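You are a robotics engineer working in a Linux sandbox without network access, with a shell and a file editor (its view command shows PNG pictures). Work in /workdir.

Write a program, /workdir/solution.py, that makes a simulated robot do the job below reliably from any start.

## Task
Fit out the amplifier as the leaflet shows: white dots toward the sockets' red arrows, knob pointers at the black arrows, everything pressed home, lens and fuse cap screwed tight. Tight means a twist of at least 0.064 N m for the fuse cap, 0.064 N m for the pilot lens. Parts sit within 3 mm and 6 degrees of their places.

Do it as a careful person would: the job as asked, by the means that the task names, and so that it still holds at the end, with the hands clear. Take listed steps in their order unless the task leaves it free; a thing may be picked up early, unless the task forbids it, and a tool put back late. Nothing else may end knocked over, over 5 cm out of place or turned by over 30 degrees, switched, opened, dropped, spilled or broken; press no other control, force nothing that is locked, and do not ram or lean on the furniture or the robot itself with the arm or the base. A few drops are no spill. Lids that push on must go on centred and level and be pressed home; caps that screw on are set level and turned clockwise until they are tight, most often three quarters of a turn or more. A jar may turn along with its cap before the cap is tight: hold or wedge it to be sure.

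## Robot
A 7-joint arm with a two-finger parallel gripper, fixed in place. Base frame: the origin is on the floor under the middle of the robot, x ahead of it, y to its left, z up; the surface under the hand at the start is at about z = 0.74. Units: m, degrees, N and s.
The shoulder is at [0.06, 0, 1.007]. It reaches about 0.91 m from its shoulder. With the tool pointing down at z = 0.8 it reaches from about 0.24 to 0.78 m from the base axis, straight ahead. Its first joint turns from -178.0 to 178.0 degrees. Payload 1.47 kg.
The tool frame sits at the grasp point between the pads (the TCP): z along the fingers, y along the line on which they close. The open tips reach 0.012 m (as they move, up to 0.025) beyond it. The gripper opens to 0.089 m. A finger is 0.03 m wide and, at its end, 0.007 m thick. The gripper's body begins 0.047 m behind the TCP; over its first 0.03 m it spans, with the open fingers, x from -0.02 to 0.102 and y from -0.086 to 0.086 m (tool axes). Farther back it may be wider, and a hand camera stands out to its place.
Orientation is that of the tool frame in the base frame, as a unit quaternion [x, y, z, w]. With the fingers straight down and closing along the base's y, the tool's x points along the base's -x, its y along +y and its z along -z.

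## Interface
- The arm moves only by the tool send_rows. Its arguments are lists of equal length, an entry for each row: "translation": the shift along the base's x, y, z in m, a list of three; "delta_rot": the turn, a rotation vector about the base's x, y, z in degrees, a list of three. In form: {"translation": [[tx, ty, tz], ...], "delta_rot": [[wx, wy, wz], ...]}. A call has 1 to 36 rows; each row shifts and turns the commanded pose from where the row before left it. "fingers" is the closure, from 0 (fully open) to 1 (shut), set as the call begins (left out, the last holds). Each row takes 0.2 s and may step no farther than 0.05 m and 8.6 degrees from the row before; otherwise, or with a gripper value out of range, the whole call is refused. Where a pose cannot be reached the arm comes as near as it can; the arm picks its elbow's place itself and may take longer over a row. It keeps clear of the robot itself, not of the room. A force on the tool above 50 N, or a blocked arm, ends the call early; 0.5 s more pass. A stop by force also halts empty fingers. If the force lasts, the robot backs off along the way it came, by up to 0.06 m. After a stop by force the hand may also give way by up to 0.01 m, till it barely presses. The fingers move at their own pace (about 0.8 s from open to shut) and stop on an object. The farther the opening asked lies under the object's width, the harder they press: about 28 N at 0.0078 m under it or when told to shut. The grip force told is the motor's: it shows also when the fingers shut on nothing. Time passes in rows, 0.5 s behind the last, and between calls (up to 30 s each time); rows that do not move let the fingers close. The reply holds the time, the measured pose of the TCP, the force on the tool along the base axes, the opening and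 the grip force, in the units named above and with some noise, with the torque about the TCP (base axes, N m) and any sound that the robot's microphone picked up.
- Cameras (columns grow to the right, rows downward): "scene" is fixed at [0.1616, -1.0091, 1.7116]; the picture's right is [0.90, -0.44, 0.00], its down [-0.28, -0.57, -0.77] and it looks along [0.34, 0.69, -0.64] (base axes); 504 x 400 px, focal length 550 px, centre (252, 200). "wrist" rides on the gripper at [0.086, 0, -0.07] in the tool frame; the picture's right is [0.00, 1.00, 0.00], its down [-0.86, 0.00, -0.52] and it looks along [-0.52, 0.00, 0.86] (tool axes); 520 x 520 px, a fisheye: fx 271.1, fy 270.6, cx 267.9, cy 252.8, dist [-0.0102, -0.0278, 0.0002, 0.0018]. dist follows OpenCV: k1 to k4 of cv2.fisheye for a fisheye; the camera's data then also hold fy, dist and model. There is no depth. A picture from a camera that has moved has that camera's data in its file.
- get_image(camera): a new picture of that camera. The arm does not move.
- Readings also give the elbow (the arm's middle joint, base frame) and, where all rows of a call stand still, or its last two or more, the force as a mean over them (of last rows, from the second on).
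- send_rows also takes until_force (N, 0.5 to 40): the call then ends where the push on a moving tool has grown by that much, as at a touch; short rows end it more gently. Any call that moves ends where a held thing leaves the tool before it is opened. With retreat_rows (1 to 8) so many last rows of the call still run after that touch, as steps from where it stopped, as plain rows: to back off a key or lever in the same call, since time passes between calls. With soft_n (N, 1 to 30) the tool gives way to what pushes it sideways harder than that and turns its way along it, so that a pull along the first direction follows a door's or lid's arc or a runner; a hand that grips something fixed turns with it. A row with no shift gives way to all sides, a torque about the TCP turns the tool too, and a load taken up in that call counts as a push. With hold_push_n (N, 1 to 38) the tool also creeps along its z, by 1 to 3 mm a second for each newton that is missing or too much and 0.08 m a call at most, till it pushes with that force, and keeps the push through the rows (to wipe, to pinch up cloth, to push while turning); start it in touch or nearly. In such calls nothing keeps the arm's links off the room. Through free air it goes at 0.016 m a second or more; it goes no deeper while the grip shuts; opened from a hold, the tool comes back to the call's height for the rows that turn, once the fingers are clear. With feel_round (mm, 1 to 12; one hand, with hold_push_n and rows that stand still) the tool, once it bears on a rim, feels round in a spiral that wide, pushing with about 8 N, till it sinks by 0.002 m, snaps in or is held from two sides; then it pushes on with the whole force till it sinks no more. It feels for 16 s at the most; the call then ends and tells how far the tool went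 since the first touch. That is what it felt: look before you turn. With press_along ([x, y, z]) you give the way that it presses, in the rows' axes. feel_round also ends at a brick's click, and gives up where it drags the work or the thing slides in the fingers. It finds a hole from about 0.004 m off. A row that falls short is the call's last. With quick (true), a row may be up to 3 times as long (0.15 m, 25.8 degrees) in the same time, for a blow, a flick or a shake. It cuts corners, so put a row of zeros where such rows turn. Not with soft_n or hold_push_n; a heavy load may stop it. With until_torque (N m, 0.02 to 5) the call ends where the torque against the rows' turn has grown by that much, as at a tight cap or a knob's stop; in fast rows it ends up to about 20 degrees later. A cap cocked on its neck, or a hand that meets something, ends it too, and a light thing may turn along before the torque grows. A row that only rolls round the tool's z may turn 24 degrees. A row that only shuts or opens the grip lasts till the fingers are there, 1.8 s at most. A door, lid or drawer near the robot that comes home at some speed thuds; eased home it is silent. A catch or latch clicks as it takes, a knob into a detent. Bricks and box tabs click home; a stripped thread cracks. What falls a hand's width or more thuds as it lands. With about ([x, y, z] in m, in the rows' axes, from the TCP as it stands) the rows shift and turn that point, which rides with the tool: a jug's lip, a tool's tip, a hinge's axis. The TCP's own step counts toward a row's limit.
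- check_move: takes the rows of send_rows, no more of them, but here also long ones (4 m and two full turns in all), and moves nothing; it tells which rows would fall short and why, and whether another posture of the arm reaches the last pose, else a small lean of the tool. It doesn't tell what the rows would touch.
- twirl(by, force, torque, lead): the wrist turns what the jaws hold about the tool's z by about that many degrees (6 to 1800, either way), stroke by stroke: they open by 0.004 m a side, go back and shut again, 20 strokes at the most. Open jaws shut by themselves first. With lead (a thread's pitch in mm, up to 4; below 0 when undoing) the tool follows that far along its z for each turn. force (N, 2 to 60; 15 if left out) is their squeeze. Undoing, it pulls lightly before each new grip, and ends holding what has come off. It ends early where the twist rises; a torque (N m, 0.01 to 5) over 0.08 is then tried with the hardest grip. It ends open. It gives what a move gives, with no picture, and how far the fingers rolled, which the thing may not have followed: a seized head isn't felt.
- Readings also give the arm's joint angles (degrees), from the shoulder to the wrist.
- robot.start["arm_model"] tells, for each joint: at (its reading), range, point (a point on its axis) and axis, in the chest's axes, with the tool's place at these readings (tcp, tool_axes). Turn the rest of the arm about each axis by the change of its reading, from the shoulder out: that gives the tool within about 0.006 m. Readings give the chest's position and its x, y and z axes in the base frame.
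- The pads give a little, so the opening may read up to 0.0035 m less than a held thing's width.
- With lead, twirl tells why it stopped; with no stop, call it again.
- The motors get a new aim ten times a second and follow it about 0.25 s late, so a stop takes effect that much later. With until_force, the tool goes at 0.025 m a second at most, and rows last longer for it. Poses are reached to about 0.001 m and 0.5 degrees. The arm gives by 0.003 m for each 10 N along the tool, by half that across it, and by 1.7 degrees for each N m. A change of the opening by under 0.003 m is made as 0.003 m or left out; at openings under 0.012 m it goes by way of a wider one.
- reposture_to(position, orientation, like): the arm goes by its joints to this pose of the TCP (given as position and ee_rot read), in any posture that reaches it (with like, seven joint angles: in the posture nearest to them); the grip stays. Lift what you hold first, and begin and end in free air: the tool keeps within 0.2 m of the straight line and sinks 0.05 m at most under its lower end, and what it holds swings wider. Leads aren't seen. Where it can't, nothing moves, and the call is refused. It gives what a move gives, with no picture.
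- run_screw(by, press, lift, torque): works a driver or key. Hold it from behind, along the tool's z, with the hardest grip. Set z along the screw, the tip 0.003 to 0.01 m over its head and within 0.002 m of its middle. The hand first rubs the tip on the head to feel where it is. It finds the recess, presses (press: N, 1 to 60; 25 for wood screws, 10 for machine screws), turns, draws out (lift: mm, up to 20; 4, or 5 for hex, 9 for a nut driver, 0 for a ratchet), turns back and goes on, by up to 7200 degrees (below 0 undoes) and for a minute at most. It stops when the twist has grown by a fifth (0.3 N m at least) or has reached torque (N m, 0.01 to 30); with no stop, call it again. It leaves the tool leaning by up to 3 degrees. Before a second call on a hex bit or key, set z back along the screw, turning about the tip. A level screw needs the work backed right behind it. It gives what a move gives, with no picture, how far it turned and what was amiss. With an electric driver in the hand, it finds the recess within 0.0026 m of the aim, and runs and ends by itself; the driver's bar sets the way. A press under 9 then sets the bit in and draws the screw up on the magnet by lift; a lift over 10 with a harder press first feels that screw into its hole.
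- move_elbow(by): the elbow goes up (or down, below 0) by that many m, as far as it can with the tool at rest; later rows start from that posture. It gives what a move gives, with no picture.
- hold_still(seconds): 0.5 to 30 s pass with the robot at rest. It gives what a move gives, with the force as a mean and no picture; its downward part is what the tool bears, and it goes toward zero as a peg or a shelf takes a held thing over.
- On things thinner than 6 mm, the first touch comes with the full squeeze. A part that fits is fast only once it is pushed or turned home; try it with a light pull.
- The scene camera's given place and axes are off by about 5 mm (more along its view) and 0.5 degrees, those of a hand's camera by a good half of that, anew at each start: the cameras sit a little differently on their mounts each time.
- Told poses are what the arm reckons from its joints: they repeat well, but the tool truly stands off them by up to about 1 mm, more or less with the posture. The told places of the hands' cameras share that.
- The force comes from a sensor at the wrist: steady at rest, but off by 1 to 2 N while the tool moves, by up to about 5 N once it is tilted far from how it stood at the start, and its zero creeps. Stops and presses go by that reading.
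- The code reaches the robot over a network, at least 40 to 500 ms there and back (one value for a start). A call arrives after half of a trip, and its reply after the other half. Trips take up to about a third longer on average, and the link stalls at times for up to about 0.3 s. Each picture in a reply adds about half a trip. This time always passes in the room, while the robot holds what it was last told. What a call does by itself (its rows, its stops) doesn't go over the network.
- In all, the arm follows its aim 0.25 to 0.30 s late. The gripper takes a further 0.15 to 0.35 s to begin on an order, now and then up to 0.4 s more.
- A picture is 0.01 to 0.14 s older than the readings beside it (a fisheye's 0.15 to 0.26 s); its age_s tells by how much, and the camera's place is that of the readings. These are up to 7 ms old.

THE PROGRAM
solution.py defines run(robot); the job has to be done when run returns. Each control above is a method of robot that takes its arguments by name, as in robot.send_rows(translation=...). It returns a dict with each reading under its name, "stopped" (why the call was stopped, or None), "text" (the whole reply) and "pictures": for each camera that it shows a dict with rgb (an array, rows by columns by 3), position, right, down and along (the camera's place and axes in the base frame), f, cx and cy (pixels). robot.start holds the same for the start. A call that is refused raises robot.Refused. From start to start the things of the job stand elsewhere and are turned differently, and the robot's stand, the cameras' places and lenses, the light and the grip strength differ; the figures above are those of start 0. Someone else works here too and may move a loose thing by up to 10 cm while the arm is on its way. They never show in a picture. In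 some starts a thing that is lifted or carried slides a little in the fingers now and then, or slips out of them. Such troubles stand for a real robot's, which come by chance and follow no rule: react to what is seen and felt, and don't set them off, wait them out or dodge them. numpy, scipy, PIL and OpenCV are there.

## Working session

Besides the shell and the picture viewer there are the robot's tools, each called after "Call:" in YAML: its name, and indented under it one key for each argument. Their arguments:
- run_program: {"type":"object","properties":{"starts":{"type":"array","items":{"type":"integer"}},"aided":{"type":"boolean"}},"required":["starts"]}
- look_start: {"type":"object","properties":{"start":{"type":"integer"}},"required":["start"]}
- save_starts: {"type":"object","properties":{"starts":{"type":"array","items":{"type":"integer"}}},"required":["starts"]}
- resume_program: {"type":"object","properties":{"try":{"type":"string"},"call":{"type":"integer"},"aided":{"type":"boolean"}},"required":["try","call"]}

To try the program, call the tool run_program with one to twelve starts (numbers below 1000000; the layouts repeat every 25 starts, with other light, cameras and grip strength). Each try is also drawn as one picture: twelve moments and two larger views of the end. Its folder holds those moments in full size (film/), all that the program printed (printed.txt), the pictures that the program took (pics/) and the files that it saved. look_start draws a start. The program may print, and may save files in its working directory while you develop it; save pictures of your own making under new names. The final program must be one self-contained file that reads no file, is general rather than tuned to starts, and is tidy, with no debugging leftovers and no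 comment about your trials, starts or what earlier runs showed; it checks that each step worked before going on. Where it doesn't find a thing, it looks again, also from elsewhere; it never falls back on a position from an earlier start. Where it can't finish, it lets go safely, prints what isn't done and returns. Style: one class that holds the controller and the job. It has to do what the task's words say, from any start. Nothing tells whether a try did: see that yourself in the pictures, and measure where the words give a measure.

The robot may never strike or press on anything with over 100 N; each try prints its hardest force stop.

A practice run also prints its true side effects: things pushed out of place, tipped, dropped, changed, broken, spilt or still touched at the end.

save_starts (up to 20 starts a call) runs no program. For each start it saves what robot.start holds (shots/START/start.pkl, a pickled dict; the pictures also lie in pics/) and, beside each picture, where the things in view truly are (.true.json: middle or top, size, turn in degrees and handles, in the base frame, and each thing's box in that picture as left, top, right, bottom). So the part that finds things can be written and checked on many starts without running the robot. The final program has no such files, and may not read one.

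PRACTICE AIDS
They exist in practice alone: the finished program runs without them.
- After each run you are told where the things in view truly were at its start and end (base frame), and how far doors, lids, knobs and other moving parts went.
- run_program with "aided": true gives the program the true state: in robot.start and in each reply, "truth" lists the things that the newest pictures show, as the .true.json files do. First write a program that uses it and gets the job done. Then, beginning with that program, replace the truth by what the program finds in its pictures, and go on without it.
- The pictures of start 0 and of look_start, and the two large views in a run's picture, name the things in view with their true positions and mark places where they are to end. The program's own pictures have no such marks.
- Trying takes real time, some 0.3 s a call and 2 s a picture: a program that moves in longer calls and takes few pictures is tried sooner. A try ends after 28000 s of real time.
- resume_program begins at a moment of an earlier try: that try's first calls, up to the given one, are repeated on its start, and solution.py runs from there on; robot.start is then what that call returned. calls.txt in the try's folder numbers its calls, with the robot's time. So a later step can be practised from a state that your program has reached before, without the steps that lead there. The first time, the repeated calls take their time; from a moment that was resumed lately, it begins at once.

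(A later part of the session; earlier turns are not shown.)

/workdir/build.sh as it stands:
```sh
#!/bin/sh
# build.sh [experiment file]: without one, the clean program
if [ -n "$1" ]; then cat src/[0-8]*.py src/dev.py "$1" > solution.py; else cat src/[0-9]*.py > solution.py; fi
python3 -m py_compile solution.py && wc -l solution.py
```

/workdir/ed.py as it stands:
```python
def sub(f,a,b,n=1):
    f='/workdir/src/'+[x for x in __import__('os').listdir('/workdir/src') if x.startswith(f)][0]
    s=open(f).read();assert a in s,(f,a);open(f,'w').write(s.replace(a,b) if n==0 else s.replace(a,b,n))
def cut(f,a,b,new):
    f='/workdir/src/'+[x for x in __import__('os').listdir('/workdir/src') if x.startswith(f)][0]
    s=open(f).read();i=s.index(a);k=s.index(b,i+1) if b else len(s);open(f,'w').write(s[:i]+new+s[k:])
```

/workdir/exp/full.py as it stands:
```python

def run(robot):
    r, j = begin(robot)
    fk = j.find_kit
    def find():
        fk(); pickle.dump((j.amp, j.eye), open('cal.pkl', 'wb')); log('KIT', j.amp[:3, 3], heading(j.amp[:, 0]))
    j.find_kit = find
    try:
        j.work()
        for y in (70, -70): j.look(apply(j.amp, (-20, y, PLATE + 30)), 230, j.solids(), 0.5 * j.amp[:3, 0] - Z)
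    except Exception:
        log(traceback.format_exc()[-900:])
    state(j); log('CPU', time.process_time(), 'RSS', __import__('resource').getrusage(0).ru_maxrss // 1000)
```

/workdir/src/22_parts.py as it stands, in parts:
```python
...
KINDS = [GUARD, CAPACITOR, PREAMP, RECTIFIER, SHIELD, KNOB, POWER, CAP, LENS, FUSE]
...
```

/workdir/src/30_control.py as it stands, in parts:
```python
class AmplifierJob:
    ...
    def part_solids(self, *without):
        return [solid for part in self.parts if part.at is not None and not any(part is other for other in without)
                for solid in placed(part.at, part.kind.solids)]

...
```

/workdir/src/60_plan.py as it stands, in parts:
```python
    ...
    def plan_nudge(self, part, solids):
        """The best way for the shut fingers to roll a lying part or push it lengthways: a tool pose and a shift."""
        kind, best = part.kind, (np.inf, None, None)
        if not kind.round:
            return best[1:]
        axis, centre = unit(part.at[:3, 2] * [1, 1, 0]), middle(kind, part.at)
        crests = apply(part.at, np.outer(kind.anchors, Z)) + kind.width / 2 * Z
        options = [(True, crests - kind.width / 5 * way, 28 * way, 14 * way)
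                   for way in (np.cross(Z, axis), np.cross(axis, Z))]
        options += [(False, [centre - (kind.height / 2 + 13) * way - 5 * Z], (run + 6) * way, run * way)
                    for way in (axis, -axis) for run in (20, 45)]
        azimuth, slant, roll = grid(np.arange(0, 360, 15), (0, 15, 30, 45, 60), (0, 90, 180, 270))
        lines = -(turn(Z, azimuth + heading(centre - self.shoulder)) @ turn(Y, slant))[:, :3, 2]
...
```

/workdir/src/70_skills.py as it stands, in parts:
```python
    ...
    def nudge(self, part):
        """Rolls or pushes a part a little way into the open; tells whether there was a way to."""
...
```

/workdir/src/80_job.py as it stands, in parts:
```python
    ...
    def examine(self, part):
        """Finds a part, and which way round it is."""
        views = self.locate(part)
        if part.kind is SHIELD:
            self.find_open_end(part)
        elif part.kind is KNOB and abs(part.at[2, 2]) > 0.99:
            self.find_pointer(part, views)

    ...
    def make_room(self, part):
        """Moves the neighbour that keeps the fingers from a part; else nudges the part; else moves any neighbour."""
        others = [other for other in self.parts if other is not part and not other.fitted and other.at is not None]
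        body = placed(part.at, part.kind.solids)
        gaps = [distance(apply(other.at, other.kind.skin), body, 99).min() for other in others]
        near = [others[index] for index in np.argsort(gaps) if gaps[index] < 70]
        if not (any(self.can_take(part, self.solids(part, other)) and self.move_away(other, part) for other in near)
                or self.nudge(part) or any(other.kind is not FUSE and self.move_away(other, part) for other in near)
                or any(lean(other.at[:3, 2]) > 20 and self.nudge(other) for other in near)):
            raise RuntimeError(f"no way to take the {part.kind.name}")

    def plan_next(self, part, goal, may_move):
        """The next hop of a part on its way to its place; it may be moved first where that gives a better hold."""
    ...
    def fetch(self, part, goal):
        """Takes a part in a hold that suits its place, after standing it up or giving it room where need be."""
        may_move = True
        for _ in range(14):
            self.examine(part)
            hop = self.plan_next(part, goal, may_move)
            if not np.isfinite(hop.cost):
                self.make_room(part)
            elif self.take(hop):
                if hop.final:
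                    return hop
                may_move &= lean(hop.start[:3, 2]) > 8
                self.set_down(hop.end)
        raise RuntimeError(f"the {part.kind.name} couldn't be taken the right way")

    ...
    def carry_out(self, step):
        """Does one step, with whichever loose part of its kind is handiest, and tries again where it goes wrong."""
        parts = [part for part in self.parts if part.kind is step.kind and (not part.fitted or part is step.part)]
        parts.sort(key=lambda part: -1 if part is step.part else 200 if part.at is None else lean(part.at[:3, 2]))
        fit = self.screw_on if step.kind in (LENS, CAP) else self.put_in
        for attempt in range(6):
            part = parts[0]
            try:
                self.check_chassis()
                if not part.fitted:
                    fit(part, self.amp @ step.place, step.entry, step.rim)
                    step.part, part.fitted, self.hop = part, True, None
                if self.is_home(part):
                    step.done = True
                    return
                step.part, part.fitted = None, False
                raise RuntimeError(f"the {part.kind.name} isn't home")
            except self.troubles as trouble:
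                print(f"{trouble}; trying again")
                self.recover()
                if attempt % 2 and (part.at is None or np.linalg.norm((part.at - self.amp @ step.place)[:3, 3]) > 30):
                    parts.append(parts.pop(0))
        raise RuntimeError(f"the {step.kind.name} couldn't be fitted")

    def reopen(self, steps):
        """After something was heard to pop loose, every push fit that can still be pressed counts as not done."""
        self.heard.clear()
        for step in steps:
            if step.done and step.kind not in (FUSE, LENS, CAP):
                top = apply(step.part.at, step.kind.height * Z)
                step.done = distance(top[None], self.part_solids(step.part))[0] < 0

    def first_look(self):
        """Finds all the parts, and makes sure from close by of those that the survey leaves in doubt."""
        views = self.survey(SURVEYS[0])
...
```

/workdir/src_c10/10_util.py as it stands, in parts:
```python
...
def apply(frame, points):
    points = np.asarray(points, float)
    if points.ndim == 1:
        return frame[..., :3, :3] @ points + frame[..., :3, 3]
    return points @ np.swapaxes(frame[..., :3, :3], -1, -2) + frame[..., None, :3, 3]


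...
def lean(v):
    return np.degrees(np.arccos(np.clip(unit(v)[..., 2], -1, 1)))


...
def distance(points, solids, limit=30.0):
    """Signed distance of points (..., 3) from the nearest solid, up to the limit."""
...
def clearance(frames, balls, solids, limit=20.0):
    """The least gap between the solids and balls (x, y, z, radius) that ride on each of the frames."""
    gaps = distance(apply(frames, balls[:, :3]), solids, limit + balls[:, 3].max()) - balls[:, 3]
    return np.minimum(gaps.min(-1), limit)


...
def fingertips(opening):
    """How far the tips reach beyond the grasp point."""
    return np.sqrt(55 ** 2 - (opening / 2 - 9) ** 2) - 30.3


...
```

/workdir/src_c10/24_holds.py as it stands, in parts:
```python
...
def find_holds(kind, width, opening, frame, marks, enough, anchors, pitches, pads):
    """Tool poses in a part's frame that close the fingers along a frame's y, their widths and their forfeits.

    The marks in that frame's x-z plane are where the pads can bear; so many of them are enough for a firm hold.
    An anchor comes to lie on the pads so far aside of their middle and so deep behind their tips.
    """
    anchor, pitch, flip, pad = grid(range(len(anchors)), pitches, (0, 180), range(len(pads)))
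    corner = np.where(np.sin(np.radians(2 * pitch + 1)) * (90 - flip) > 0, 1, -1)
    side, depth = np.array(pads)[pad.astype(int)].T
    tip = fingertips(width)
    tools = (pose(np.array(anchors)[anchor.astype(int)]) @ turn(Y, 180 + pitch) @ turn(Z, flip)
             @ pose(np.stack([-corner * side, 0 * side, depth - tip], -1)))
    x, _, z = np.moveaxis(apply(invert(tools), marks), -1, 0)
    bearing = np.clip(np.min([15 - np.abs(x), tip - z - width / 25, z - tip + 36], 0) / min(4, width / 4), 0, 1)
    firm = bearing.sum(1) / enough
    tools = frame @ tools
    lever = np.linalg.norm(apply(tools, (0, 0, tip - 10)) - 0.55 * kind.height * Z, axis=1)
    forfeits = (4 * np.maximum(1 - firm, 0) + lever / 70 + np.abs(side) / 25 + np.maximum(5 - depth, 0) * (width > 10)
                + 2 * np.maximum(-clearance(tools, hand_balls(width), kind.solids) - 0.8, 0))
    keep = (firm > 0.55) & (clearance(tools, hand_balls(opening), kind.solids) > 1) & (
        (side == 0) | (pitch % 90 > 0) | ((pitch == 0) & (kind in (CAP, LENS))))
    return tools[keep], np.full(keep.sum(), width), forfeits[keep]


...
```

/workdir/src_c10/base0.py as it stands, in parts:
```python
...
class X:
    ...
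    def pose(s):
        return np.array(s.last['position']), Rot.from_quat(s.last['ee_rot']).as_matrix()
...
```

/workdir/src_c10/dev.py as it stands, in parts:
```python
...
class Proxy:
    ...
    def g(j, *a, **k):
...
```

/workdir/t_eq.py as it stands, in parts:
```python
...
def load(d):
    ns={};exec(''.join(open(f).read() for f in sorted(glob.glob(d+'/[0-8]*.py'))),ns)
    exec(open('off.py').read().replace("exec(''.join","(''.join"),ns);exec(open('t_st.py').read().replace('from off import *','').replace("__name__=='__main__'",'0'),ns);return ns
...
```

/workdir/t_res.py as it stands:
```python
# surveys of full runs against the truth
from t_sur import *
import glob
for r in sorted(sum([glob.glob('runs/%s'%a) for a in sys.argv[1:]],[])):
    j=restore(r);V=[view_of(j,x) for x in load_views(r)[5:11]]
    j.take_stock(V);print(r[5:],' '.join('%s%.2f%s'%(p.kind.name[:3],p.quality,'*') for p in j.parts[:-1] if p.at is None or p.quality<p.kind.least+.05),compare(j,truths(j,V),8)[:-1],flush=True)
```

```bash
cd /workdir && cat > tmp/e1.py <<'EOF'
from ed import *
sub('24','''    keep = (firm > 0.55)''','''    edge = np.array([(x, y * (width / 2 + 0.6), tip, 0) for x in range(-15, 16, 3) for y in (-1, 1)])
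    ahead, behind = (clearance(tools @ pose(reach * Z), edge, kind.solids) < 0 for reach in (2.5, -3))
    forfeits += 3 * (ahead & ~behind)  # the tips reach out as they shut, and would jam on a shoulder there
    keep = (firm > 0.55)''')
sub('60','''        if not kind.round:
            return best[1:]''','''        if not kind.round or abs(part.at[2, 2]) > 0.94:
            return best[1:]''')
sub('80','''                or any(lean(other.at[:3, 2]) > 20 and self.nudge(other) for other in near)):''','''                or any(self.nudge(other) for other in near)):''')
sub('80','''            self.examine(part)
            hop = self.plan_next(part, goal, may_move)''','''            self.examine(part)
            if len(part.failed) > 2 * len(part.nudges) + 1 and self.nudge(part):
                continue
            hop = self.plan_next(part, goal, may_move)''')
sub('80','''after standing it up or giving it room where need be."""''','''after standing it up or giving it room where need be.

        Where two holds have gone wrong with it, it is first nudged to another place.
        """''')
sub('80','for attempt in range(6):','for attempt in range(10):')
sub('80','''                step.done = distance(top[None], self.part_solids(step.part))[0] < 0
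''','''                step.done = distance(top[None], self.part_solids(step.part))[0] < 0
                if step.done:
                    print(f"something popped loose; a covered {step.kind.name} can't be checked again")
''')
EOF
cat > tmp/b1.py <<'EOF'
from off import *
import pickle,sys
d={k.name:[(g.holds,g.forfeits) for g in [k.usual]+k.spares] for k in KINDS}
if sys.argv[1]=='s': pickle.dump(d,open('tmp/holds0.pkl','wb'))
else:
    o=pickle.load(open('tmp/holds0.pkl','rb'))
    for k in KINDS:
        for (h,f),(h0,f0) in zip(d[k.name],o[k.name]):
            ch=f-f0>1;print(k.name,len(f),ch.sum(),sorted(set((int(round(lean(-x[:3,2]))),int(round(apply(x,fingertips(k.width if k.round else 44)*Z)[2]))) for x in h[ch]))[:24])
EOF
PYTHONPATH=.:$PYTHONPATH python tmp/b1.py s; PYTHONPATH=.:$PYTHONPATH python tmp/e1.py; PYTHONPATH=.:$PYTHONPATH python tmp/b1.py c
```

```text
guard 1694 0 []
guard 2694 0 []
guard 1104 0 []
capacitor 216 0 []
capacitor 620 0 []
preamp valve 156 18 [(0, 32), (15, 31), (15, 32), (15, 33), (15, 36), (30, 38), (45, 44), (60, 40), (60, 46)]
preamp valve 630 28 [(30, 31), (30, 35), (30, 36), (30, 38), (45, 35), (45, 37), (45, 39), (45, 41), (45, 43), (45, 45), (60, 42), (60, 43), (60, 47), (75, 46)]
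rectifier 128 0 []
rectifier 624 16 [(120, 20), (135, 20), (135, 21), (150, 25), (150, 27), (150, 28), (150, 32)]
shield 202 0 []
shield 770 0 []
knob 458 0 []
knob 304 0 []
power valve 208 0 []
power valve 730 0 []
fuse cap 304 0 []
fuse cap 364 0 []
lens 314 0 []
lens 258 0 []
fuse 110 0 []
fuse 352 0 []
```

```bash
cd /workdir && sh build.sh exp/full.py && (python t_res.py '027_*' > tmp/o0.txt 2>&1 & python t_res.py '028_*' > tmp/o1.txt 2>&1; wait); cat tmp/o0.txt tmp/o1.txt | cut -c1-220; ls *.py
```

```text
2204 solution.py
027_start25  ['lens e4 t0/27 q0.68']
027_start26  ['shiel e1 t99/81 q0.86', 'shiel e1 t97/82 q0.81']
027_start27  []
027_start28  ['shiel e8 t90/90 q0.89', 'lens e1 t23/32 q0.71']
027_start29  ['pream e4 t80/93 q0.82']
027_start30  []
027_start31  ['capac e25 t90/90 q0.69', 'knob e5 t75/0 q0.86', 'power e2 t80/90 q0.70']
027_start32  []
027_start33  ['pream e22 t92/93 q0.80', 'knob e5 t79/0 q0.81']
027_start34  ['knob e6 t68/0 q0.84', 'knob e6 t99/0 q0.79']
027_start35  ['knob e6 t72/0 q0.82', 'lens e4 t0/27 q0.71']
027_start49  ['knob e5 t105/0 q0.79']
028_start36  ['knob e6 t108/0 q0.83']
028_start37  ['shiel e4 t96/82 q0.87', 'knob e3 t15/0 q0.91']
028_start38  ['shiel e9 t88/90 q0.72']
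028_start39  []
028_start40  []
028_start41  ['shiel e1 t99/81 q0.83']
028_start42  ['recti e6 t77/87 q0.62', 'knob e7 t82/0 q0.75']
028_start43  ['knob e4 t90/0 q0.84']
028_start44  []
028_start46  ['knob e4 t91/0 q0.76']
028_start47  ['shiel e14 t90/90 q0.77', 'knob e3 t90/0 q0.72']
028_start48  ['pream e5 t79/93 q0.82', 'shiel e3 t97/81 q0.71', 'knob e2 t90/27 q0.76']
ba1.py
clean_v1.py
ed.py
kin_test.py
lint.py
meas.py
off.py
solution.py
t_a.py
t_cal.py
t_cand.py
t_col.py
t_crop.py
t_dbg.py
t_det.py
t_dim.py
t_dot.py
t_end.py
t_end2.py
t_eq.py
t_fin.py
t_g.py
t_gap.py
t_gmm.py
t_h.py
t_hand.py
t_hand2.py
t_hist.py
t_ik.py
t_k.py
t_kit.py
t_knob.py
t_knob2.py
t_lamp.py
t_lay.py
t_map.py
t_none.py
t_plan.py
t_q.py
t_res.py
t_rich.py
t_ring.py
t_roll.py
t_scr.py
t_sh.py
t_shd.py
t_shd2.py
t_show.py
t_st.py
t_sur.py
t_sv.py
t_true.py
t_v.py
t_x.py
t_yaw.py
tools_sheet.py
```

Call:
run_program:
  starts: [43,46,47,41,38,45,6,8,11,39,121,122]
  aided: true

```text
start 43: the program ran to its end; ended at 2631 s after 1408 calls; force stops 0; side effects: none; picture: runs/035_start43/film.png
truly, at the start (base frame, m): plug-in capacitor middle [0.738, 0.223, 0.765], turned -168.0 degrees; rectifier valve middle [0.716, 0.077, 0.766], turned 103.0 degrees; preamp valve middle [0.78, 0.393, 0.758], turned 105.0 degrees; preamp valve middle [0.583, 0.371, 0.763], turned -161.0 degrees; power valve middle [0.739, -0.009, 0.763], turned -152.0 degrees; power valve middle [0.536, -0.204, 0.763], turned 18.0 degrees; valve shield middle [0.468, 0.352, 0.768], turned 170.0 degrees; valve shield middle [0.695, 0.455, 0.759], turned 75.0 degrees; valve guard middle [0.618, -0.169, 0.777], turned -47.0 degrees; fuse cap middle [0.477, -0.193, 0.76], turned 127.0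 degrees; pilot lens middle [0.47, -0.257, 0.757], turned 156.0 degrees; pointer knob middle [0.55, 0.29, 0.756], turned -65.0 degrees; pointer knob middle [0.469, 0.277, 0.756], turned -47.0 degrees; pointer knob middle [0.491, 0.442, 0.749], turned -36.0 degrees
truly, at the end (base frame, m): plug-in capacitor middle [0.629, 0.111, 0.845], turned -91.0 degrees; rectifier valve middle [0.629, 0.047, 0.855], turned -88.0 degrees; preamp valve middle [0.559, 0.141, 0.84], turned -90.0 degrees; preamp valve middle [0.558, 0.204, 0.84], turned -90.0 degrees; power valve middle [0.559, 0.033, 0.85], turned -89.0 degrees; power valve middle [0.559, -0.021, 0.85], turned -88.0 degrees; valve shield middle [0.558, 0.204, 0.843], turned 68.0 degrees; valve shield middle [0.559, 0.141, 0.843], turned 38.0 degrees; valve guard middle [0.559, 0.006, 0.855], turned -90.0 degrees; fuse cap middle [0.503, -0.039, 0.83], turned -89.0 degrees; pilot lens middle [0.503, 0.024, 0.817], turned -29.0 degrees; pointer knob middle [0.503, 0.089, 0.816], turned -89.0 degrees; pointer knob middle [0.502, 0.199, 0.816], turned -88.0 degrees; pointer knob middle [0.503, 0.144, 0.816], turned -88.0 degrees; amplifier chassis middle [0.567, 0.079, 0.809], turned -90.0 degrees; brown kit board middle [0.606, 0.079, 0.757], turned -90.0 degrees
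the amplifier is fitted out

start 46: the program ran to its end; ended at 1383 s after 729 calls; force stops 0; side effects: none; picture: runs/035_start46/film.png
truly, at the start (base frame, m): plug-in capacitor middle [0.717, 0.026, 0.764], turned -163.0 degrees; rectifier valve middle [0.756, -0.179, 0.766], turned -4.0 degrees; preamp valve middle [0.65, 0.027, 0.763], turned -58.0 degrees; preamp valve middle [0.902, 0.133, 0.755], turned -174.0 degrees; power valve middle [0.742, -0.338, 0.763], turned 110.0 degrees; power valve middle [0.39, -0.357, 0.755], turned 158.0 degrees; valve shield middle [0.537, 0.163, 0.767], turned 101.0 degrees; valve shield middle [0.736, 0.148, 0.767], turned -169.0 degrees; valve guard middle [0.69, -0.475, 0.798], turned 0.0 degrees; fuse cap middle [0.51, -0.442, 0.76], turned 123.0 degrees; pilot lens middle [0.522, -0.504, 0.757], turned 178.0 degrees; pointer knob middle [0.594, 0.071, 0.756], turned 39.0 degrees; pointer knob middle [0.566, 0.024, 0.756], turned -40.0 degrees; pointer knob middle [0.542, 0.095, 0.756], turned -80.0 degrees
truly, at the end (base frame, m): cartridge fuse middle [0.54, -0.38, 0.764], turned -90.0 degrees; plug-in capacitor middle [0.677, -0.138, 0.845], turned -92.0 degrees; rectifier valve middle [0.677, -0.202, 0.855], turned -90.0 degrees; preamp valve middle [0.607, -0.045, 0.84], turned -90.0 degrees; preamp valve middle [0.607, -0.108, 0.84], turned -88.0 degrees; power valve middle [0.743, -0.338, 0.763], turned 110.0 degrees; power valve middle [0.607, -0.216, 0.85], turned -90.0 degrees; valve shield middle [0.538, 0.163, 0.767], turned 101.0 degrees; valve shield middle [0.736, 0.148, 0.767], turned -169.0 degrees; valve guard middle [0.69, -0.475, 0.798], turned 0.0 degrees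; fuse cap middle [0.51, -0.442, 0.76], turned 123.0 degrees; pilot lens middle [0.522, -0.504, 0.757], turned 178.0 degrees; pointer knob middle [0.594, 0.071, 0.756], turned 39.0 degrees; pointer knob middle [0.566, 0.024, 0.756], turned -40.0 degrees; pointer knob middle [0.542, 0.095, 0.756], turned -80.0 degrees; amplifier chassis middle [0.615, -0.17, 0.809], turned -90.0 degrees
no way to take the power valve; trying again
no way to take the power valve; trying again
no way to take the power valve; trying again
no way to take the power valve; trying again
no way to take the power valve; trying again
no way to take the power valve; trying again
no way to take the power valve; trying again
no way to take the power valve; trying again
no way to take the power valve; trying again
no way to take the power valve; trying again
stopped: the power valve couldn't be fitted
not done: power valve, shield, shield, guard, fuse, lens, fuse cap, knob, knob, knob

start 47: the program ran to its end; ended at 2435 s after 1453 calls; force stops 0; side effects: none; picture: runs/035_start47/film.png
truly, at the start (base frame, m): plug-in capacitor middle [0.738, 0.158, 0.764], turned 87.0 degrees; rectifier valve middle [0.73, -0.23, 0.766], turned 114.0 degrees; preamp valve middle [0.693, 0.042, 0.763], turned 110.0 degrees; preamp valve middle [0.425, 0.094, 0.755], turned -128.0 degrees; power valve middle [0.733, -0.027, 0.763], turned -66.0 degrees; power valve middle [0.447, -0.349, 0.761], turned -126.0 degrees; valve shield middle [0.744, 0.225, 0.767], turned 173.0 degrees; valve shield middle [0.627, 0.383, 0.759], turned 89.0 degrees; valve guard middle [0.64, -0.425, 0.798], turned 0.0 degrees; fuse cap middle [0.5, -0.367, 0.76], turned -116.0 degrees; pilot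 lens middle [0.494, -0.469, 0.757], turned -101.0 degrees; pointer knob middle [0.523, 0.071, 0.756], turned 157.0 degrees; pointer knob middle [0.44, 0.056, 0.749], turned 29.0 degrees; pointer knob middle [0.486, 0.201, 0.756], turned 44.0 degrees; amplifier chassis middle [0.565, -0.12, 0.809], turned -90.0 degrees
truly, at the end (base frame, m): plug-in capacitor middle [0.627, -0.089, 0.845], turned -89.0 degrees; rectifier valve middle [0.627, -0.153, 0.855], turned -90.0 degrees; power valve middle [0.557, -0.167, 0.85], turned -89.0 degrees; power valve middle [0.557, -0.221, 0.85], turned -89.0 degrees; valve shield middle [0.557, 0.004, 0.843], turned -24.0 degrees; valve shield middle [0.557, -0.059, 0.843], turned -98.0 degrees; valve guard middle [0.557, -0.194, 0.855], turned 90.0 degrees; fuse cap middle [0.501, -0.239, 0.83], turned -133.0 degrees; pilot lens middle [0.501, -0.176, 0.817], turned 177.0 degrees; pointer knob middle [0.501, -0.056, 0.816], turned -88.0 degrees; pointer knob middle [0.501, -0.111, 0.816], turned -87.0 degrees; pointer knob middle [0.501, -0.001, 0.816], turned -89.0 degrees; amplifier chassis middle [0.565, -0.121, 0.809], turned -90.0 degrees; brown kit board middle [0.605, -0.12, 0.757], turned -90.0 degrees; amplifier leaflet middle [0.88, -0.37, 0.873], turned -90.0 degrees
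the amplifier is fitted out

start 41: the program ran to its end; ended at 2548 s after 1386 calls; force stops 0; side effects: none; picture: runs/035_start41/film.png
truly, at the start (base frame, m): plug-in capacitor middle [0.707, 0.263, 0.764], turned 140.0 degrees; rectifier valve middle [0.667, -0.152, 0.765], turned 5.0 degrees; preamp valve middle [0.599, 0.283, 0.763], turned -168.0 degrees; preamp valve middle [0.548, 0.43, 0.763], turned 121.0 degrees; power valve middle [0.691, 0.02, 0.763], turned 147.0 degrees; power valve middle [0.664, -0.348, 0.755], turned -38.0 degrees; valve shield middle [0.657, 0.443, 0.765], turned 174.0 degrees; valve shield middle [0.705, 0.36, 0.767], turned -150.0 degrees; valve guard middle [0.64, -0.225, 0.798], turned 0.0 degrees; fuse cap middle [0.527, -0.159, 0.76], turned 42.0 degrees; pilot lens middle [0.534, -0.234, 0.757], turned 37.0 degrees; pointer knob middle [0.55, 0.29, 0.756], turned -65.0 degrees; pointer knob middle [0.505, 0.303, 0.756], turned 92.0 degrees; pointer knob middle [0.498, 0.38, 0.756], turned 38.0 degrees; amplifier chassis middle [0.565, 0.08, 0.809], turned -90.0 degrees; brown kit board middle [0.605, 0.08, 0.757], turned -90.0 degrees
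truly, at the end (base frame, m): plug-in capacitor middle [0.627, 0.112, 0.845], turned -89.0 degrees; rectifier valve middle [0.627, 0.048, 0.855], turned -90.0 degrees; preamp valve middle [0.557, 0.205, 0.84], turned -90.0 degrees; preamp valve middle [0.557, 0.142, 0.84], turned -90.0 degrees; power valve middle [0.557, 0.034, 0.85], turned -89.0 degrees; power valve middle [0.557, -0.02, 0.85], turned -90.0 degrees; valve shield middle [0.557, 0.142, 0.843], turned 127.0 degrees; valve shield middle [0.557, 0.205, 0.843], turned -28.0 degrees; valve guard middle [0.557, 0.007, 0.855], turned 90.0 degrees; fuse cap middle [0.501, -0.038, 0.83], turned -128.0 degrees; pilot lens middle [0.501, 0.025, 0.817], turned 172.0 degrees; pointer knob middle [0.501, 0.09, 0.816], turned -90.0 degrees; pointer knob middle [0.501, 0.145, 0.816], turned -91.0 degrees; pointer knob middle [0.501, 0.2, 0.816], turned -90.0 degrees; amplifier chassis middle [0.565, 0.08, 0.809], turned -90.0 degrees; brown kit board middle [0.605, 0.08, 0.757], turned -90.0 degrees
the amplifier is fitted out

start 38: the program ran to its end; ended at 2190 s after 1290 calls; force stops 0; side effects: none; picture: runs/035_start38/film.png
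truly, at the start (base frame, m): plug-in capacitor middle [0.834, 0.27, 0.757], turned -79.0 degrees; rectifier valve middle [0.714, -0.199, 0.766], turned 0.0 degrees; preamp valve middle [0.641, 0.296, 0.763], turned -164.0 degrees; preamp valve middle [0.513, 0.263, 0.763], turned 64.0 degrees; power valve middle [0.792, -0.043, 0.763], turned -163.0 degrees; power valve middle [0.571, -0.284, 0.763], turned -71.0 degrees; valve shield middle [0.756, 0.321, 0.768], turned 129.0 degrees; valve shield middle [0.767, 0.41, 0.76], turned 98.0 degrees; valve guard middle [0.707, -0.28, 0.77], turned -17.0 degrees; fuse cap middle [0.509, -0.223, 0.76], turned -122.0 degrees; pilot lens middle [0.506, -0.275, 0.757], turned -96.0 degrees; pointer knob middle [0.6, 0.24, 0.756], turned -65.0 degrees; pointer knob middle [0.56, 0.258, 0.756], turned -81.0 degrees; pointer knob middle [0.521, 0.337, 0.756], turned -52.0 degrees; amplifier chassis middle [0.615, 0.03, 0.809], turned -90.0 degrees; brown kit board middle [0.655, 0.03, 0.757], turned -90.0 degrees
truly, at the end (base frame, m): plug-in capacitor middle [0.677, 0.062, 0.845], turned -89.0 degrees; rectifier valve middle [0.677, -0.002, 0.855], turned -90.0 degrees; preamp valve middle [0.607, 0.092, 0.84], turned -92.0 degrees; preamp valve middle [0.607, 0.155, 0.84], turned -91.0 degrees; power valve middle [0.607, -0.07, 0.85], turned -90.0 degrees; power valve middle [0.607, -0.016, 0.85], turned -89.0 degrees; valve shield middle [0.607, 0.092, 0.843], turned 54.0 degrees; valve shield middle [0.607, 0.155, 0.843], turned -8.0 degrees; valve guard middle [0.607, -0.043, 0.855], turned -90.0 degrees; fuse cap middle [0.551, -0.088, 0.83], turned -158.0 degrees; pilot lens middle [0.551, -0.025, 0.817],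 turned -145.0 degrees; pointer knob middle [0.551, 0.15, 0.816], turned -89.0 degrees; pointer knob middle [0.551, 0.095, 0.816], turned -92.0 degrees; pointer knob middle [0.551, 0.04, 0.816], turned -91.0 degrees; amplifier chassis middle [0.615, 0.03, 0.809], turned -90.0 degrees; brown kit board middle [0.655, 0.03, 0.757], turned -90.0 degrees
the amplifier is fitted out

start 45: the program ran to its end; ended at 2574 s after 1449 calls; force stops 0; side effects: none; picture: runs/035_start45/film.png
truly, at the start (base frame, m): plug-in capacitor middle [0.644, 0.11, 0.765], turned -89.0 degrees; rectifier valve middle [0.71, -0.256, 0.766], turned 77.0 degrees; preamp valve middle [0.834, 0.168, 0.755], turned 162.0 degrees; preamp valve middle [0.643, 0.197, 0.763], turned -98.0 degrees; power valve middle [0.705, -0.185, 0.763], turned 144.0 degrees; power valve middle [0.555, -0.295, 0.794], turned -80.0 degrees; valve shield middle [0.752, 0.287, 0.766], turned 77.0 degrees; valve shield middle [0.671, 0.3, 0.759], turned 84.0 degrees; valve guard middle [0.663, -0.353, 0.77], turned -69.0 degrees; fuse cap middle [0.463, -0.334, 0.76], turned -131.0 degrees; pilot lens middle [0.455, -0.426, 0.753], turned 74.0 degrees; pointer knob middle [0.526, 0.116, 0.756], turned -13.0 degrees; pointer knob middle [0.443, 0.176, 0.749], turned 63.0 degrees; pointer knob middle [0.469, 0.226, 0.756], turned 105.0 degrees; amplifier chassis middle [0.565, -0.07, 0.809], turned -90.0 degrees; brown kit board middle [0.605, -0.07, 0.757], turned -90.0 degrees
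truly, at the end (base frame, m): plug-in capacitor middle [0.627, -0.039, 0.845], turned -91.0 degrees; rectifier valve middle [0.627, -0.103, 0.855], turned -90.0 degrees; preamp valve middle [0.557, 0.054, 0.84], turned -88.0 degrees; preamp valve middle [0.557, -0.009, 0.84], turned -90.0 degrees; power valve middle [0.557, -0.171, 0.85], turned -91.0 degrees; power valve middle [0.557, -0.117, 0.85], turned -90.0 degrees; valve shield middle [0.557, -0.009, 0.843], turned 50.0 degrees; valve shield middle [0.557, 0.054, 0.843], turned 55.0 degrees; valve guard middle [0.557, -0.144, 0.855], turned 90.0 degrees; fuse cap middle [0.501, -0.189, 0.83], turned -120.0 degrees; pilot lens middle [0.501, -0.126, 0.817], turned 35.0 degrees; pointer knob middle [0.501, -0.061, 0.816], turned -89.0 degrees; pointer knob middle [0.501, 0.049, 0.816], turned -90.0 degrees; pointer knob middle [0.501, -0.006, 0.816], turned -91.0 degrees; amplifier chassis middle [0.565, -0.071, 0.809], turned -90.0 degrees; brown kit board middle [0.605, -0.071, 0.757], turned -90.0 degrees
a move was stopped: the held thing left the tool; the commanded pose is now the measured one; trying again
the amplifier is fitted out

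start 6: the program ran to its end; ended at 2164 s after 1219 calls; force stops 0; side effects: none; picture: runs/035_start6/film.png
truly, at the start (base frame, m): plug-in capacitor middle [0.743, 0.197, 0.764], turned -144.0 degrees; rectifier valve middle [0.715, -0.019, 0.766], turned -144.0 degrees; preamp valve middle [0.729, 0.141, 0.763], turned 5.0 degrees; preamp valve middle [0.712, 0.36, 0.755], turned 116.0 degrees; power valve middle [0.642, -0.213, 0.763], turned -94.0 degrees; power valve middle [0.455, -0.283, 0.762], turned 114.0 degrees; valve shield middle [0.549, 0.258, 0.768], turned -135.0 degrees; valve shield middle [0.735, 0.265, 0.767], turned -109.0 degrees; valve guard middle [0.64, -0.325, 0.798], turned 0.0 degrees; fuse cap middle [0.51, -0.28, 0.76], turned -54.0 degrees; pilot lens middle [0.462, -0.351, 0.757], turned -150.0 degrees; pointer knob middle [0.55, 0.19, 0.756], turned -65.0 degrees; pointer knob middle [0.492, 0.19, 0.756], turned -130.0 degrees; pointer knob middle [0.458, 0.29, 0.756], turned 74.0 degrees; amplifier chassis middle [0.565, -0.02, 0.809], turned -90.0 degrees; brown kit board middle [0.605, -0.02, 0.757], turned -90.0 degrees
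truly, at the end (base frame, m): plug-in capacitor middle [0.627, 0.011, 0.845], turned -89.0 degrees; rectifier valve middle [0.627, -0.053, 0.855], turned -88.0 degrees; preamp valve middle [0.557, 0.041, 0.84], turned -90.0 degrees; preamp valve middle [0.557, 0.104, 0.84], turned -90.0 degrees; power valve middle [0.557, -0.121, 0.85], turned -91.0 degrees; power valve middle [0.557, -0.067, 0.85], turned -90.0 degrees; valve shield middle [0.557, 0.104, 0.843], turned -52.0 degrees; valve shield middle [0.557, 0.041, 0.843], turned -82.0 degrees; valve guard middle [0.557, -0.094, 0.855], turned 90.0 degrees; fuse cap middle [0.501, -0.139, 0.83], turned -54.0 degrees; pilot lens middle [0.501, -0.076, 0.817], turned 168.0 degrees; pointer knob middle [0.501, 0.044, 0.816], turned -89.0 degrees; pointer knob middle [0.501, 0.099, 0.816], turned -91.0 degrees; pointer knob middle [0.501, -0.011, 0.816], turned -90.0 degrees; amplifier chassis middle [0.565, -0.021, 0.809], turned -90.0 degrees; brown kit board middle [0.605, -0.021, 0.757], turned -90.0 degrees
the amplifier is fitted out

start 8: the program ran to its end; ended at 2355 s after 1201 calls; force stops 0; side effects: none; picture: runs/035_start8/film.png
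truly, at the start (base frame, m): plug-in capacitor middle [0.74, 0.231, 0.765], turned 6.0 degrees; rectifier valve middle [0.711, -0.149, 0.766], turned 7.0 degrees; preamp valve middle [0.725, 0.165, 0.763], turned -128.0 degrees; preamp valve middle [0.601, 0.309, 0.763], turned 102.0 degrees; power valve middle [0.655, -0.243, 0.763], turned 166.0 degrees; power valve middle [0.442, -0.315, 0.761], turned -155.0 degrees; valve shield middle [0.531, 0.31, 0.768], turned 77.0 degrees; valve shield middle [0.717, 0.348, 0.759], turned 90.0 degrees; valve guard middle [0.64, -0.325, 0.798], turned 0.0 degrees; fuse cap middle [0.515, -0.334, 0.76], turned 147.0 degrees; pilot lens middle [0.513, -0.383, 0.75], turned -31.0 degrees; pointer knob middle [0.55, 0.19, 0.756], turned -65.0 degrees; pointer knob middle [0.496, 0.207, 0.756], turned -6.0 degrees; pointer knob middle [0.471, 0.305, 0.756], turned -110.0 degrees; amplifier chassis middle [0.565, -0.02, 0.809], turned -90.0 degrees
truly, at the end (base frame, m): plug-in capacitor middle [0.626, 0.013, 0.845], turned -90.0 degrees; rectifier valve middle [0.626, -0.051, 0.855], turned -91.0 degrees; preamp valve middle [0.556, 0.106, 0.84], turned -91.0 degrees; preamp valve middle [0.556, 0.043, 0.84], turned -91.0 degrees; power valve middle [0.556, -0.065, 0.85], turned -91.0 degrees; power valve middle [0.556, -0.119, 0.85], turned -90.0 degrees; valve shield middle [0.556, 0.043, 0.843], turned -82.0 degrees; valve shield middle [0.556, 0.106, 0.843], turned -7.0 degrees; valve guard middle [0.556, -0.092, 0.855], turned 90.0 degrees; fuse cap middle [0.5, -0.137, 0.83], turned 80.0 degrees; pilot lens middle [0.5, -0.074, 0.817], turned -98.0 degrees; pointer knob middle [0.5, 0.101, 0.816], turned -91.0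 degrees; pointer knob middle [0.5, 0.046, 0.816], turned -90.0 degrees; pointer knob middle [0.5, -0.009, 0.816], turned -92.0 degrees; amplifier chassis middle [0.564, -0.019, 0.809], turned -90.0 degrees; brown kit board middle [0.604, -0.019, 0.757], turned -90.0 degrees
the amplifier is fitted out

start 11: the program ran to its end; ended at 2429 s after 1403 calls; force stops 1, the hardest at 54 N; side effects: none; picture: runs/035_start11/film.png
truly, at the start (base frame, m): plug-in capacitor middle [0.7, 0.205, 0.789], turned -102.0 degrees; rectifier valve middle [0.727, -0.099, 0.766], turned 147.0 degrees; preamp valve middle [0.707, 0.118, 0.763], turned -154.0 degrees; preamp valve middle [0.668, 0.264, 0.763], turned -79.0 degrees; power valve middle [0.634, -0.199, 0.763], turned 84.0 degrees; power valve middle [0.537, -0.212, 0.763], turned 109.0 degrees; valve shield middle [0.559, 0.247, 0.768], turned 152.0 degrees; valve shield middle [0.694, 0.328, 0.767], turned 76.0 degrees; valve guard middle [0.681, -0.268, 0.783], turned -115.0 degrees; fuse cap middle [0.49, -0.28, 0.76], turned -90.0 degrees; pilot lens middle [0.473, -0.368, 0.757], turned 2.0 degrees; pointer knob middle [0.55, 0.19, 0.756], turned -65.0 degrees; pointer knob middle [0.442, 0.114, 0.749], turned -4.0 degrees; pointer knob middle [0.507, 0.305, 0.756], turned 33.0 degrees
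truly, at the end (base frame, m): plug-in capacitor middle [0.628, 0.011, 0.845], turned -90.0 degrees; rectifier valve middle [0.628, -0.053, 0.855], turned -90.0 degrees; preamp valve middle [0.558, 0.041, 0.84], turned -89.0 degrees; preamp valve middle [0.558, 0.104, 0.84], turned -90.0 degrees; power valve middle [0.558, -0.067, 0.85], turned -89.0 degrees; power valve middle [0.558, -0.121, 0.85], turned -90.0 degrees; valve shield middle [0.558, 0.041, 0.843], turned 83.0 degrees; valve shield middle [0.558, 0.104, 0.843], turned 51.0 degrees; valve guard middle [0.558, -0.094, 0.855], turned -90.0 degrees; fuse cap middle [0.502, -0.139, 0.83], turned -108.0 degrees; pilot lens middle [0.502, -0.076, 0.817], turned -165.0 degrees; pointer knob middle [0.502, -0.011, 0.816], turned -91.0 degrees; pointer knob middle [0.502, 0.044, 0.816], turned -92.0 degrees; pointer knob middle [0.502, 0.099, 0.816], turned -89.0 degrees; amplifier chassis middle [0.566, -0.021, 0.809], turned -90.0 degrees; brown kit board middle [0.606, -0.021, 0.757], turned -90.0 degrees
a move was stopped: the held thing left the tool; the commanded pose is now the measured one; trying again
the amplifier is fitted out

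start 39: the program ran to its end; ended at 2424 s after 1425 calls; force stops 0; side effects: none; picture: runs/035_start39/film.png
truly, at the start (base frame, m): plug-in capacitor middle [0.603, -0.225, 0.765], turned -33.0 degrees; rectifier valve middle [0.517, 0.072, 0.766], turned 0.0 degrees; preamp valve middle [0.396, -0.251, 0.755], turned -171.0 degrees; preamp valve middle [0.506, -0.354, 0.755], turned -118.0 degrees; power valve middle [0.432, 0.114, 0.756], turned 2.0 degrees; power valve middle [0.645, 0.245, 0.794], turned 100.0 degrees; valve shield middle [0.676, -0.312, 0.767], turned -18.0 degrees; valve shield middle [0.433, -0.329, 0.766], turned -175.0 degrees; valve guard middle [0.526, 0.297, 0.789], turned -3.0 degrees; fuse cap middle [0.698, 0.26, 0.76], turned 175.0 degrees; pilot lens middle [0.674, 0.366, 0.757], turned 133.0 degrees; pointer knob middle [0.651, -0.219, 0.756], turned 56.0 degrees; pointer knob middle [0.697, -0.175, 0.756], turned 6.0 degrees; pointer knob middle [0.708, -0.245, 0.756], turned 100.0 degrees; amplifier leaflet middle [0.323, 0.304, 0.873], turned 90.0 degrees; amplifier chassis middle [0.635, 0.02, 0.809], turned 90.0 degrees
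truly, at the end (base frame, m): plug-in capacitor middle [0.572, -0.011, 0.845], turned 90.0 degrees; rectifier valve middle [0.572, 0.053, 0.855], turned 89.0 degrees; preamp valve middle [0.642, -0.041, 0.84], turned 91.0 degrees; power valve middle [0.642, 0.121, 0.85], turned 90.0 degrees; power valve middle [0.642, 0.067, 0.85], turned 91.0 degrees; valve shield middle [0.642, -0.104, 0.843], turned -97.0 degrees; valve shield middle [0.642, -0.041, 0.843], turned 124.0 degrees; valve guard middle [0.642, 0.094, 0.855], turned 90.0 degrees; fuse cap middle [0.698, 0.139, 0.83], turned -77.0 degrees; pilot lens middle [0.698, 0.076, 0.817], turned 103.0 degrees; pointer knob middle [0.698, -0.099, 0.816], turned 90.0 degrees; pointer knob middle [0.698, -0.044, 0.816], turned 91.0 degrees; pointer knob middle [0.698, 0.011, 0.816], turned 91.0 degrees; amplifier chassis middle [0.634, 0.021, 0.809], turned 90.0 degrees; brown kit board middle [0.594, 0.021, 0.757], turned 90.0 degrees; amplifier leaflet middle [0.317, 0.32, 0.873], turned 91.0 degrees
the amplifier is fitted out

start 121: the program ran to its end; ended at 3175 s after 1559 calls; force stops 0; side effects: none; picture: runs/035_start121/film.png
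truly, at the start (base frame, m): plug-in capacitor middle [0.717, 0.026, 0.764], turned -163.0 degrees; rectifier valve middle [0.756, -0.179, 0.766], turned -4.0 degrees; preamp valve middle [0.65, 0.027, 0.763], turned -58.0 degrees; preamp valve middle [0.902, 0.133, 0.755], turned -174.0 degrees; power valve middle [0.742, -0.338, 0.763], turned 110.0 degrees; power valve middle [0.39, -0.357, 0.755], turned 158.0 degrees; valve shield middle [0.537, 0.163, 0.767], turned 101.0 degrees; valve shield middle [0.736, 0.148, 0.767], turned -169.0 degrees; valve guard middle [0.69, -0.475, 0.798], turned 0.0 degrees; fuse cap middle [0.51, -0.442, 0.76], turned 123.0 degrees; pilot lens middle [0.522, -0.504, 0.757], turned 178.0 degrees; pointer knob middle [0.594, 0.071, 0.756], turned 39.0 degrees; pointer knob middle [0.566, 0.024, 0.756], turned -40.0 degrees; pointer knob middle [0.542, 0.095, 0.756], turned -80.0 degrees; amplifier chassis middle [0.615, -0.17, 0.809], turned -90.0 degrees; brown kit board middle [0.655, -0.17, 0.757], turned -90.0 degrees
truly, at the end (base frame, m): plug-in capacitor middle [0.677, -0.137, 0.845], turned -91.0 degrees; rectifier valve middle [0.677, -0.201, 0.855], turned -90.0 degrees; power valve middle [0.607, -0.269, 0.85], turned -90.0 degrees; power valve middle [0.607, -0.215, 0.85], turned -90.0 degrees; valve shield middle [0.607, -0.044, 0.843], turned -7.0 degrees; valve shield middle [0.607, -0.107, 0.843], turned -39.0 degrees; valve guard middle [0.607, -0.242, 0.855], turned 90.0 degrees; fuse cap middle [0.551, -0.287, 0.83], turned 119.0 degrees; pilot lens middle [0.551, -0.224, 0.817], turned 138.0 degrees; pointer knob middle [0.551, -0.104, 0.816], turned -88.0 degrees; pointer knob middle [0.551, -0.159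, 0.816], turned -91.0 degrees; pointer knob middle [0.551, -0.049, 0.816], turned -90.0 degrees; amplifier chassis middle [0.615, -0.169, 0.809], turned -90.0 degrees; brown kit board middle [0.655, -0.169, 0.757], turned -90.0 degrees; amplifier leaflet middle [0.93, -0.42, 0.873], turned -90.0 degrees
no way to take the preamp valve; trying again
no way to take the preamp valve; trying again
no way to take the preamp valve; trying again
no way to take the preamp valve; trying again
no way to take the preamp valve; trying again
no way to take the preamp valve; trying again
no way to take the preamp valve; trying again
no way to take the preamp valve; trying again
no way to take the preamp valve; trying again
no way to take the power valve; trying again
no way to take the power valve; trying again
the amplifier is fitted out

start 122: the program ran to its end; ended at 2377 s after 1395 calls; force stops 0; side effects: none; picture: runs/035_start122/film.png
truly, at the start (base frame, m): plug-in capacitor middle [0.738, 0.158, 0.764], turned 87.0 degrees; rectifier valve middle [0.73, -0.23, 0.766], turned 114.0 degrees; preamp valve middle [0.693, 0.042, 0.763], turned 110.0 degrees; preamp valve middle [0.425, 0.094, 0.755], turned -128.0 degrees; power valve middle [0.733, -0.027, 0.763], turned -66.0 degrees; power valve middle [0.448, -0.349, 0.761], turned -126.0 degrees; valve shield middle [0.744, 0.225, 0.767], turned 173.0 degrees; valve shield middle [0.627, 0.383, 0.759], turned 89.0 degrees; valve guard middle [0.64, -0.425, 0.798], turned 0.0 degrees; fuse cap middle [0.5, -0.367, 0.76], turned -116.0 degrees; pilot lens middle [0.494, -0.469, 0.757], turned -101.0 degrees; pointer knob middle [0.523, 0.071, 0.756], turned 157.0 degrees; pointer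 knob middle [0.44, 0.056, 0.749], turned 29.0 degrees; pointer knob middle [0.486, 0.201, 0.756], turned 44.0 degrees; amplifier chassis middle [0.565, -0.12, 0.809], turned -90.0 degrees; brown kit board middle [0.605, -0.12, 0.757], turned -90.0 degrees
truly, at the end (base frame, m): plug-in capacitor middle [0.627, -0.087, 0.845], turned -88.0 degrees; rectifier valve middle [0.627, -0.151, 0.855], turned -91.0 degrees; power valve middle [0.557, -0.165, 0.85], turned -90.0 degrees; power valve middle [0.557, -0.219, 0.85], turned -89.0 degrees; valve shield middle [0.557, -0.057, 0.843], turned 24.0 degrees; valve shield middle [0.557, 0.006, 0.843], turned -112.0 degrees; valve guard middle [0.557, -0.192, 0.855], turned 90.0 degrees; fuse cap middle [0.501, -0.237, 0.83], turned -106.0 degrees; pilot lens middle [0.501, -0.174, 0.817], turned -122.0 degrees; pointer knob middle [0.501, -0.054, 0.816], turned -89.0 degrees; pointer knob middle [0.501, -0.109, 0.816], turned -90.0 degrees; pointer knob middle [0.501, 0.001, 0.816], turned -91.0 degrees; amplifier chassis middle [0.565, -0.119, 0.809], turned -90.0 degrees; brown kit board middle [0.605, -0.12, 0.757], turned -90.0 degrees; amplifier leaflet middle [0.88, -0.37, 0.873], turned -90.0 degrees
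the amplifier is fitted out
```

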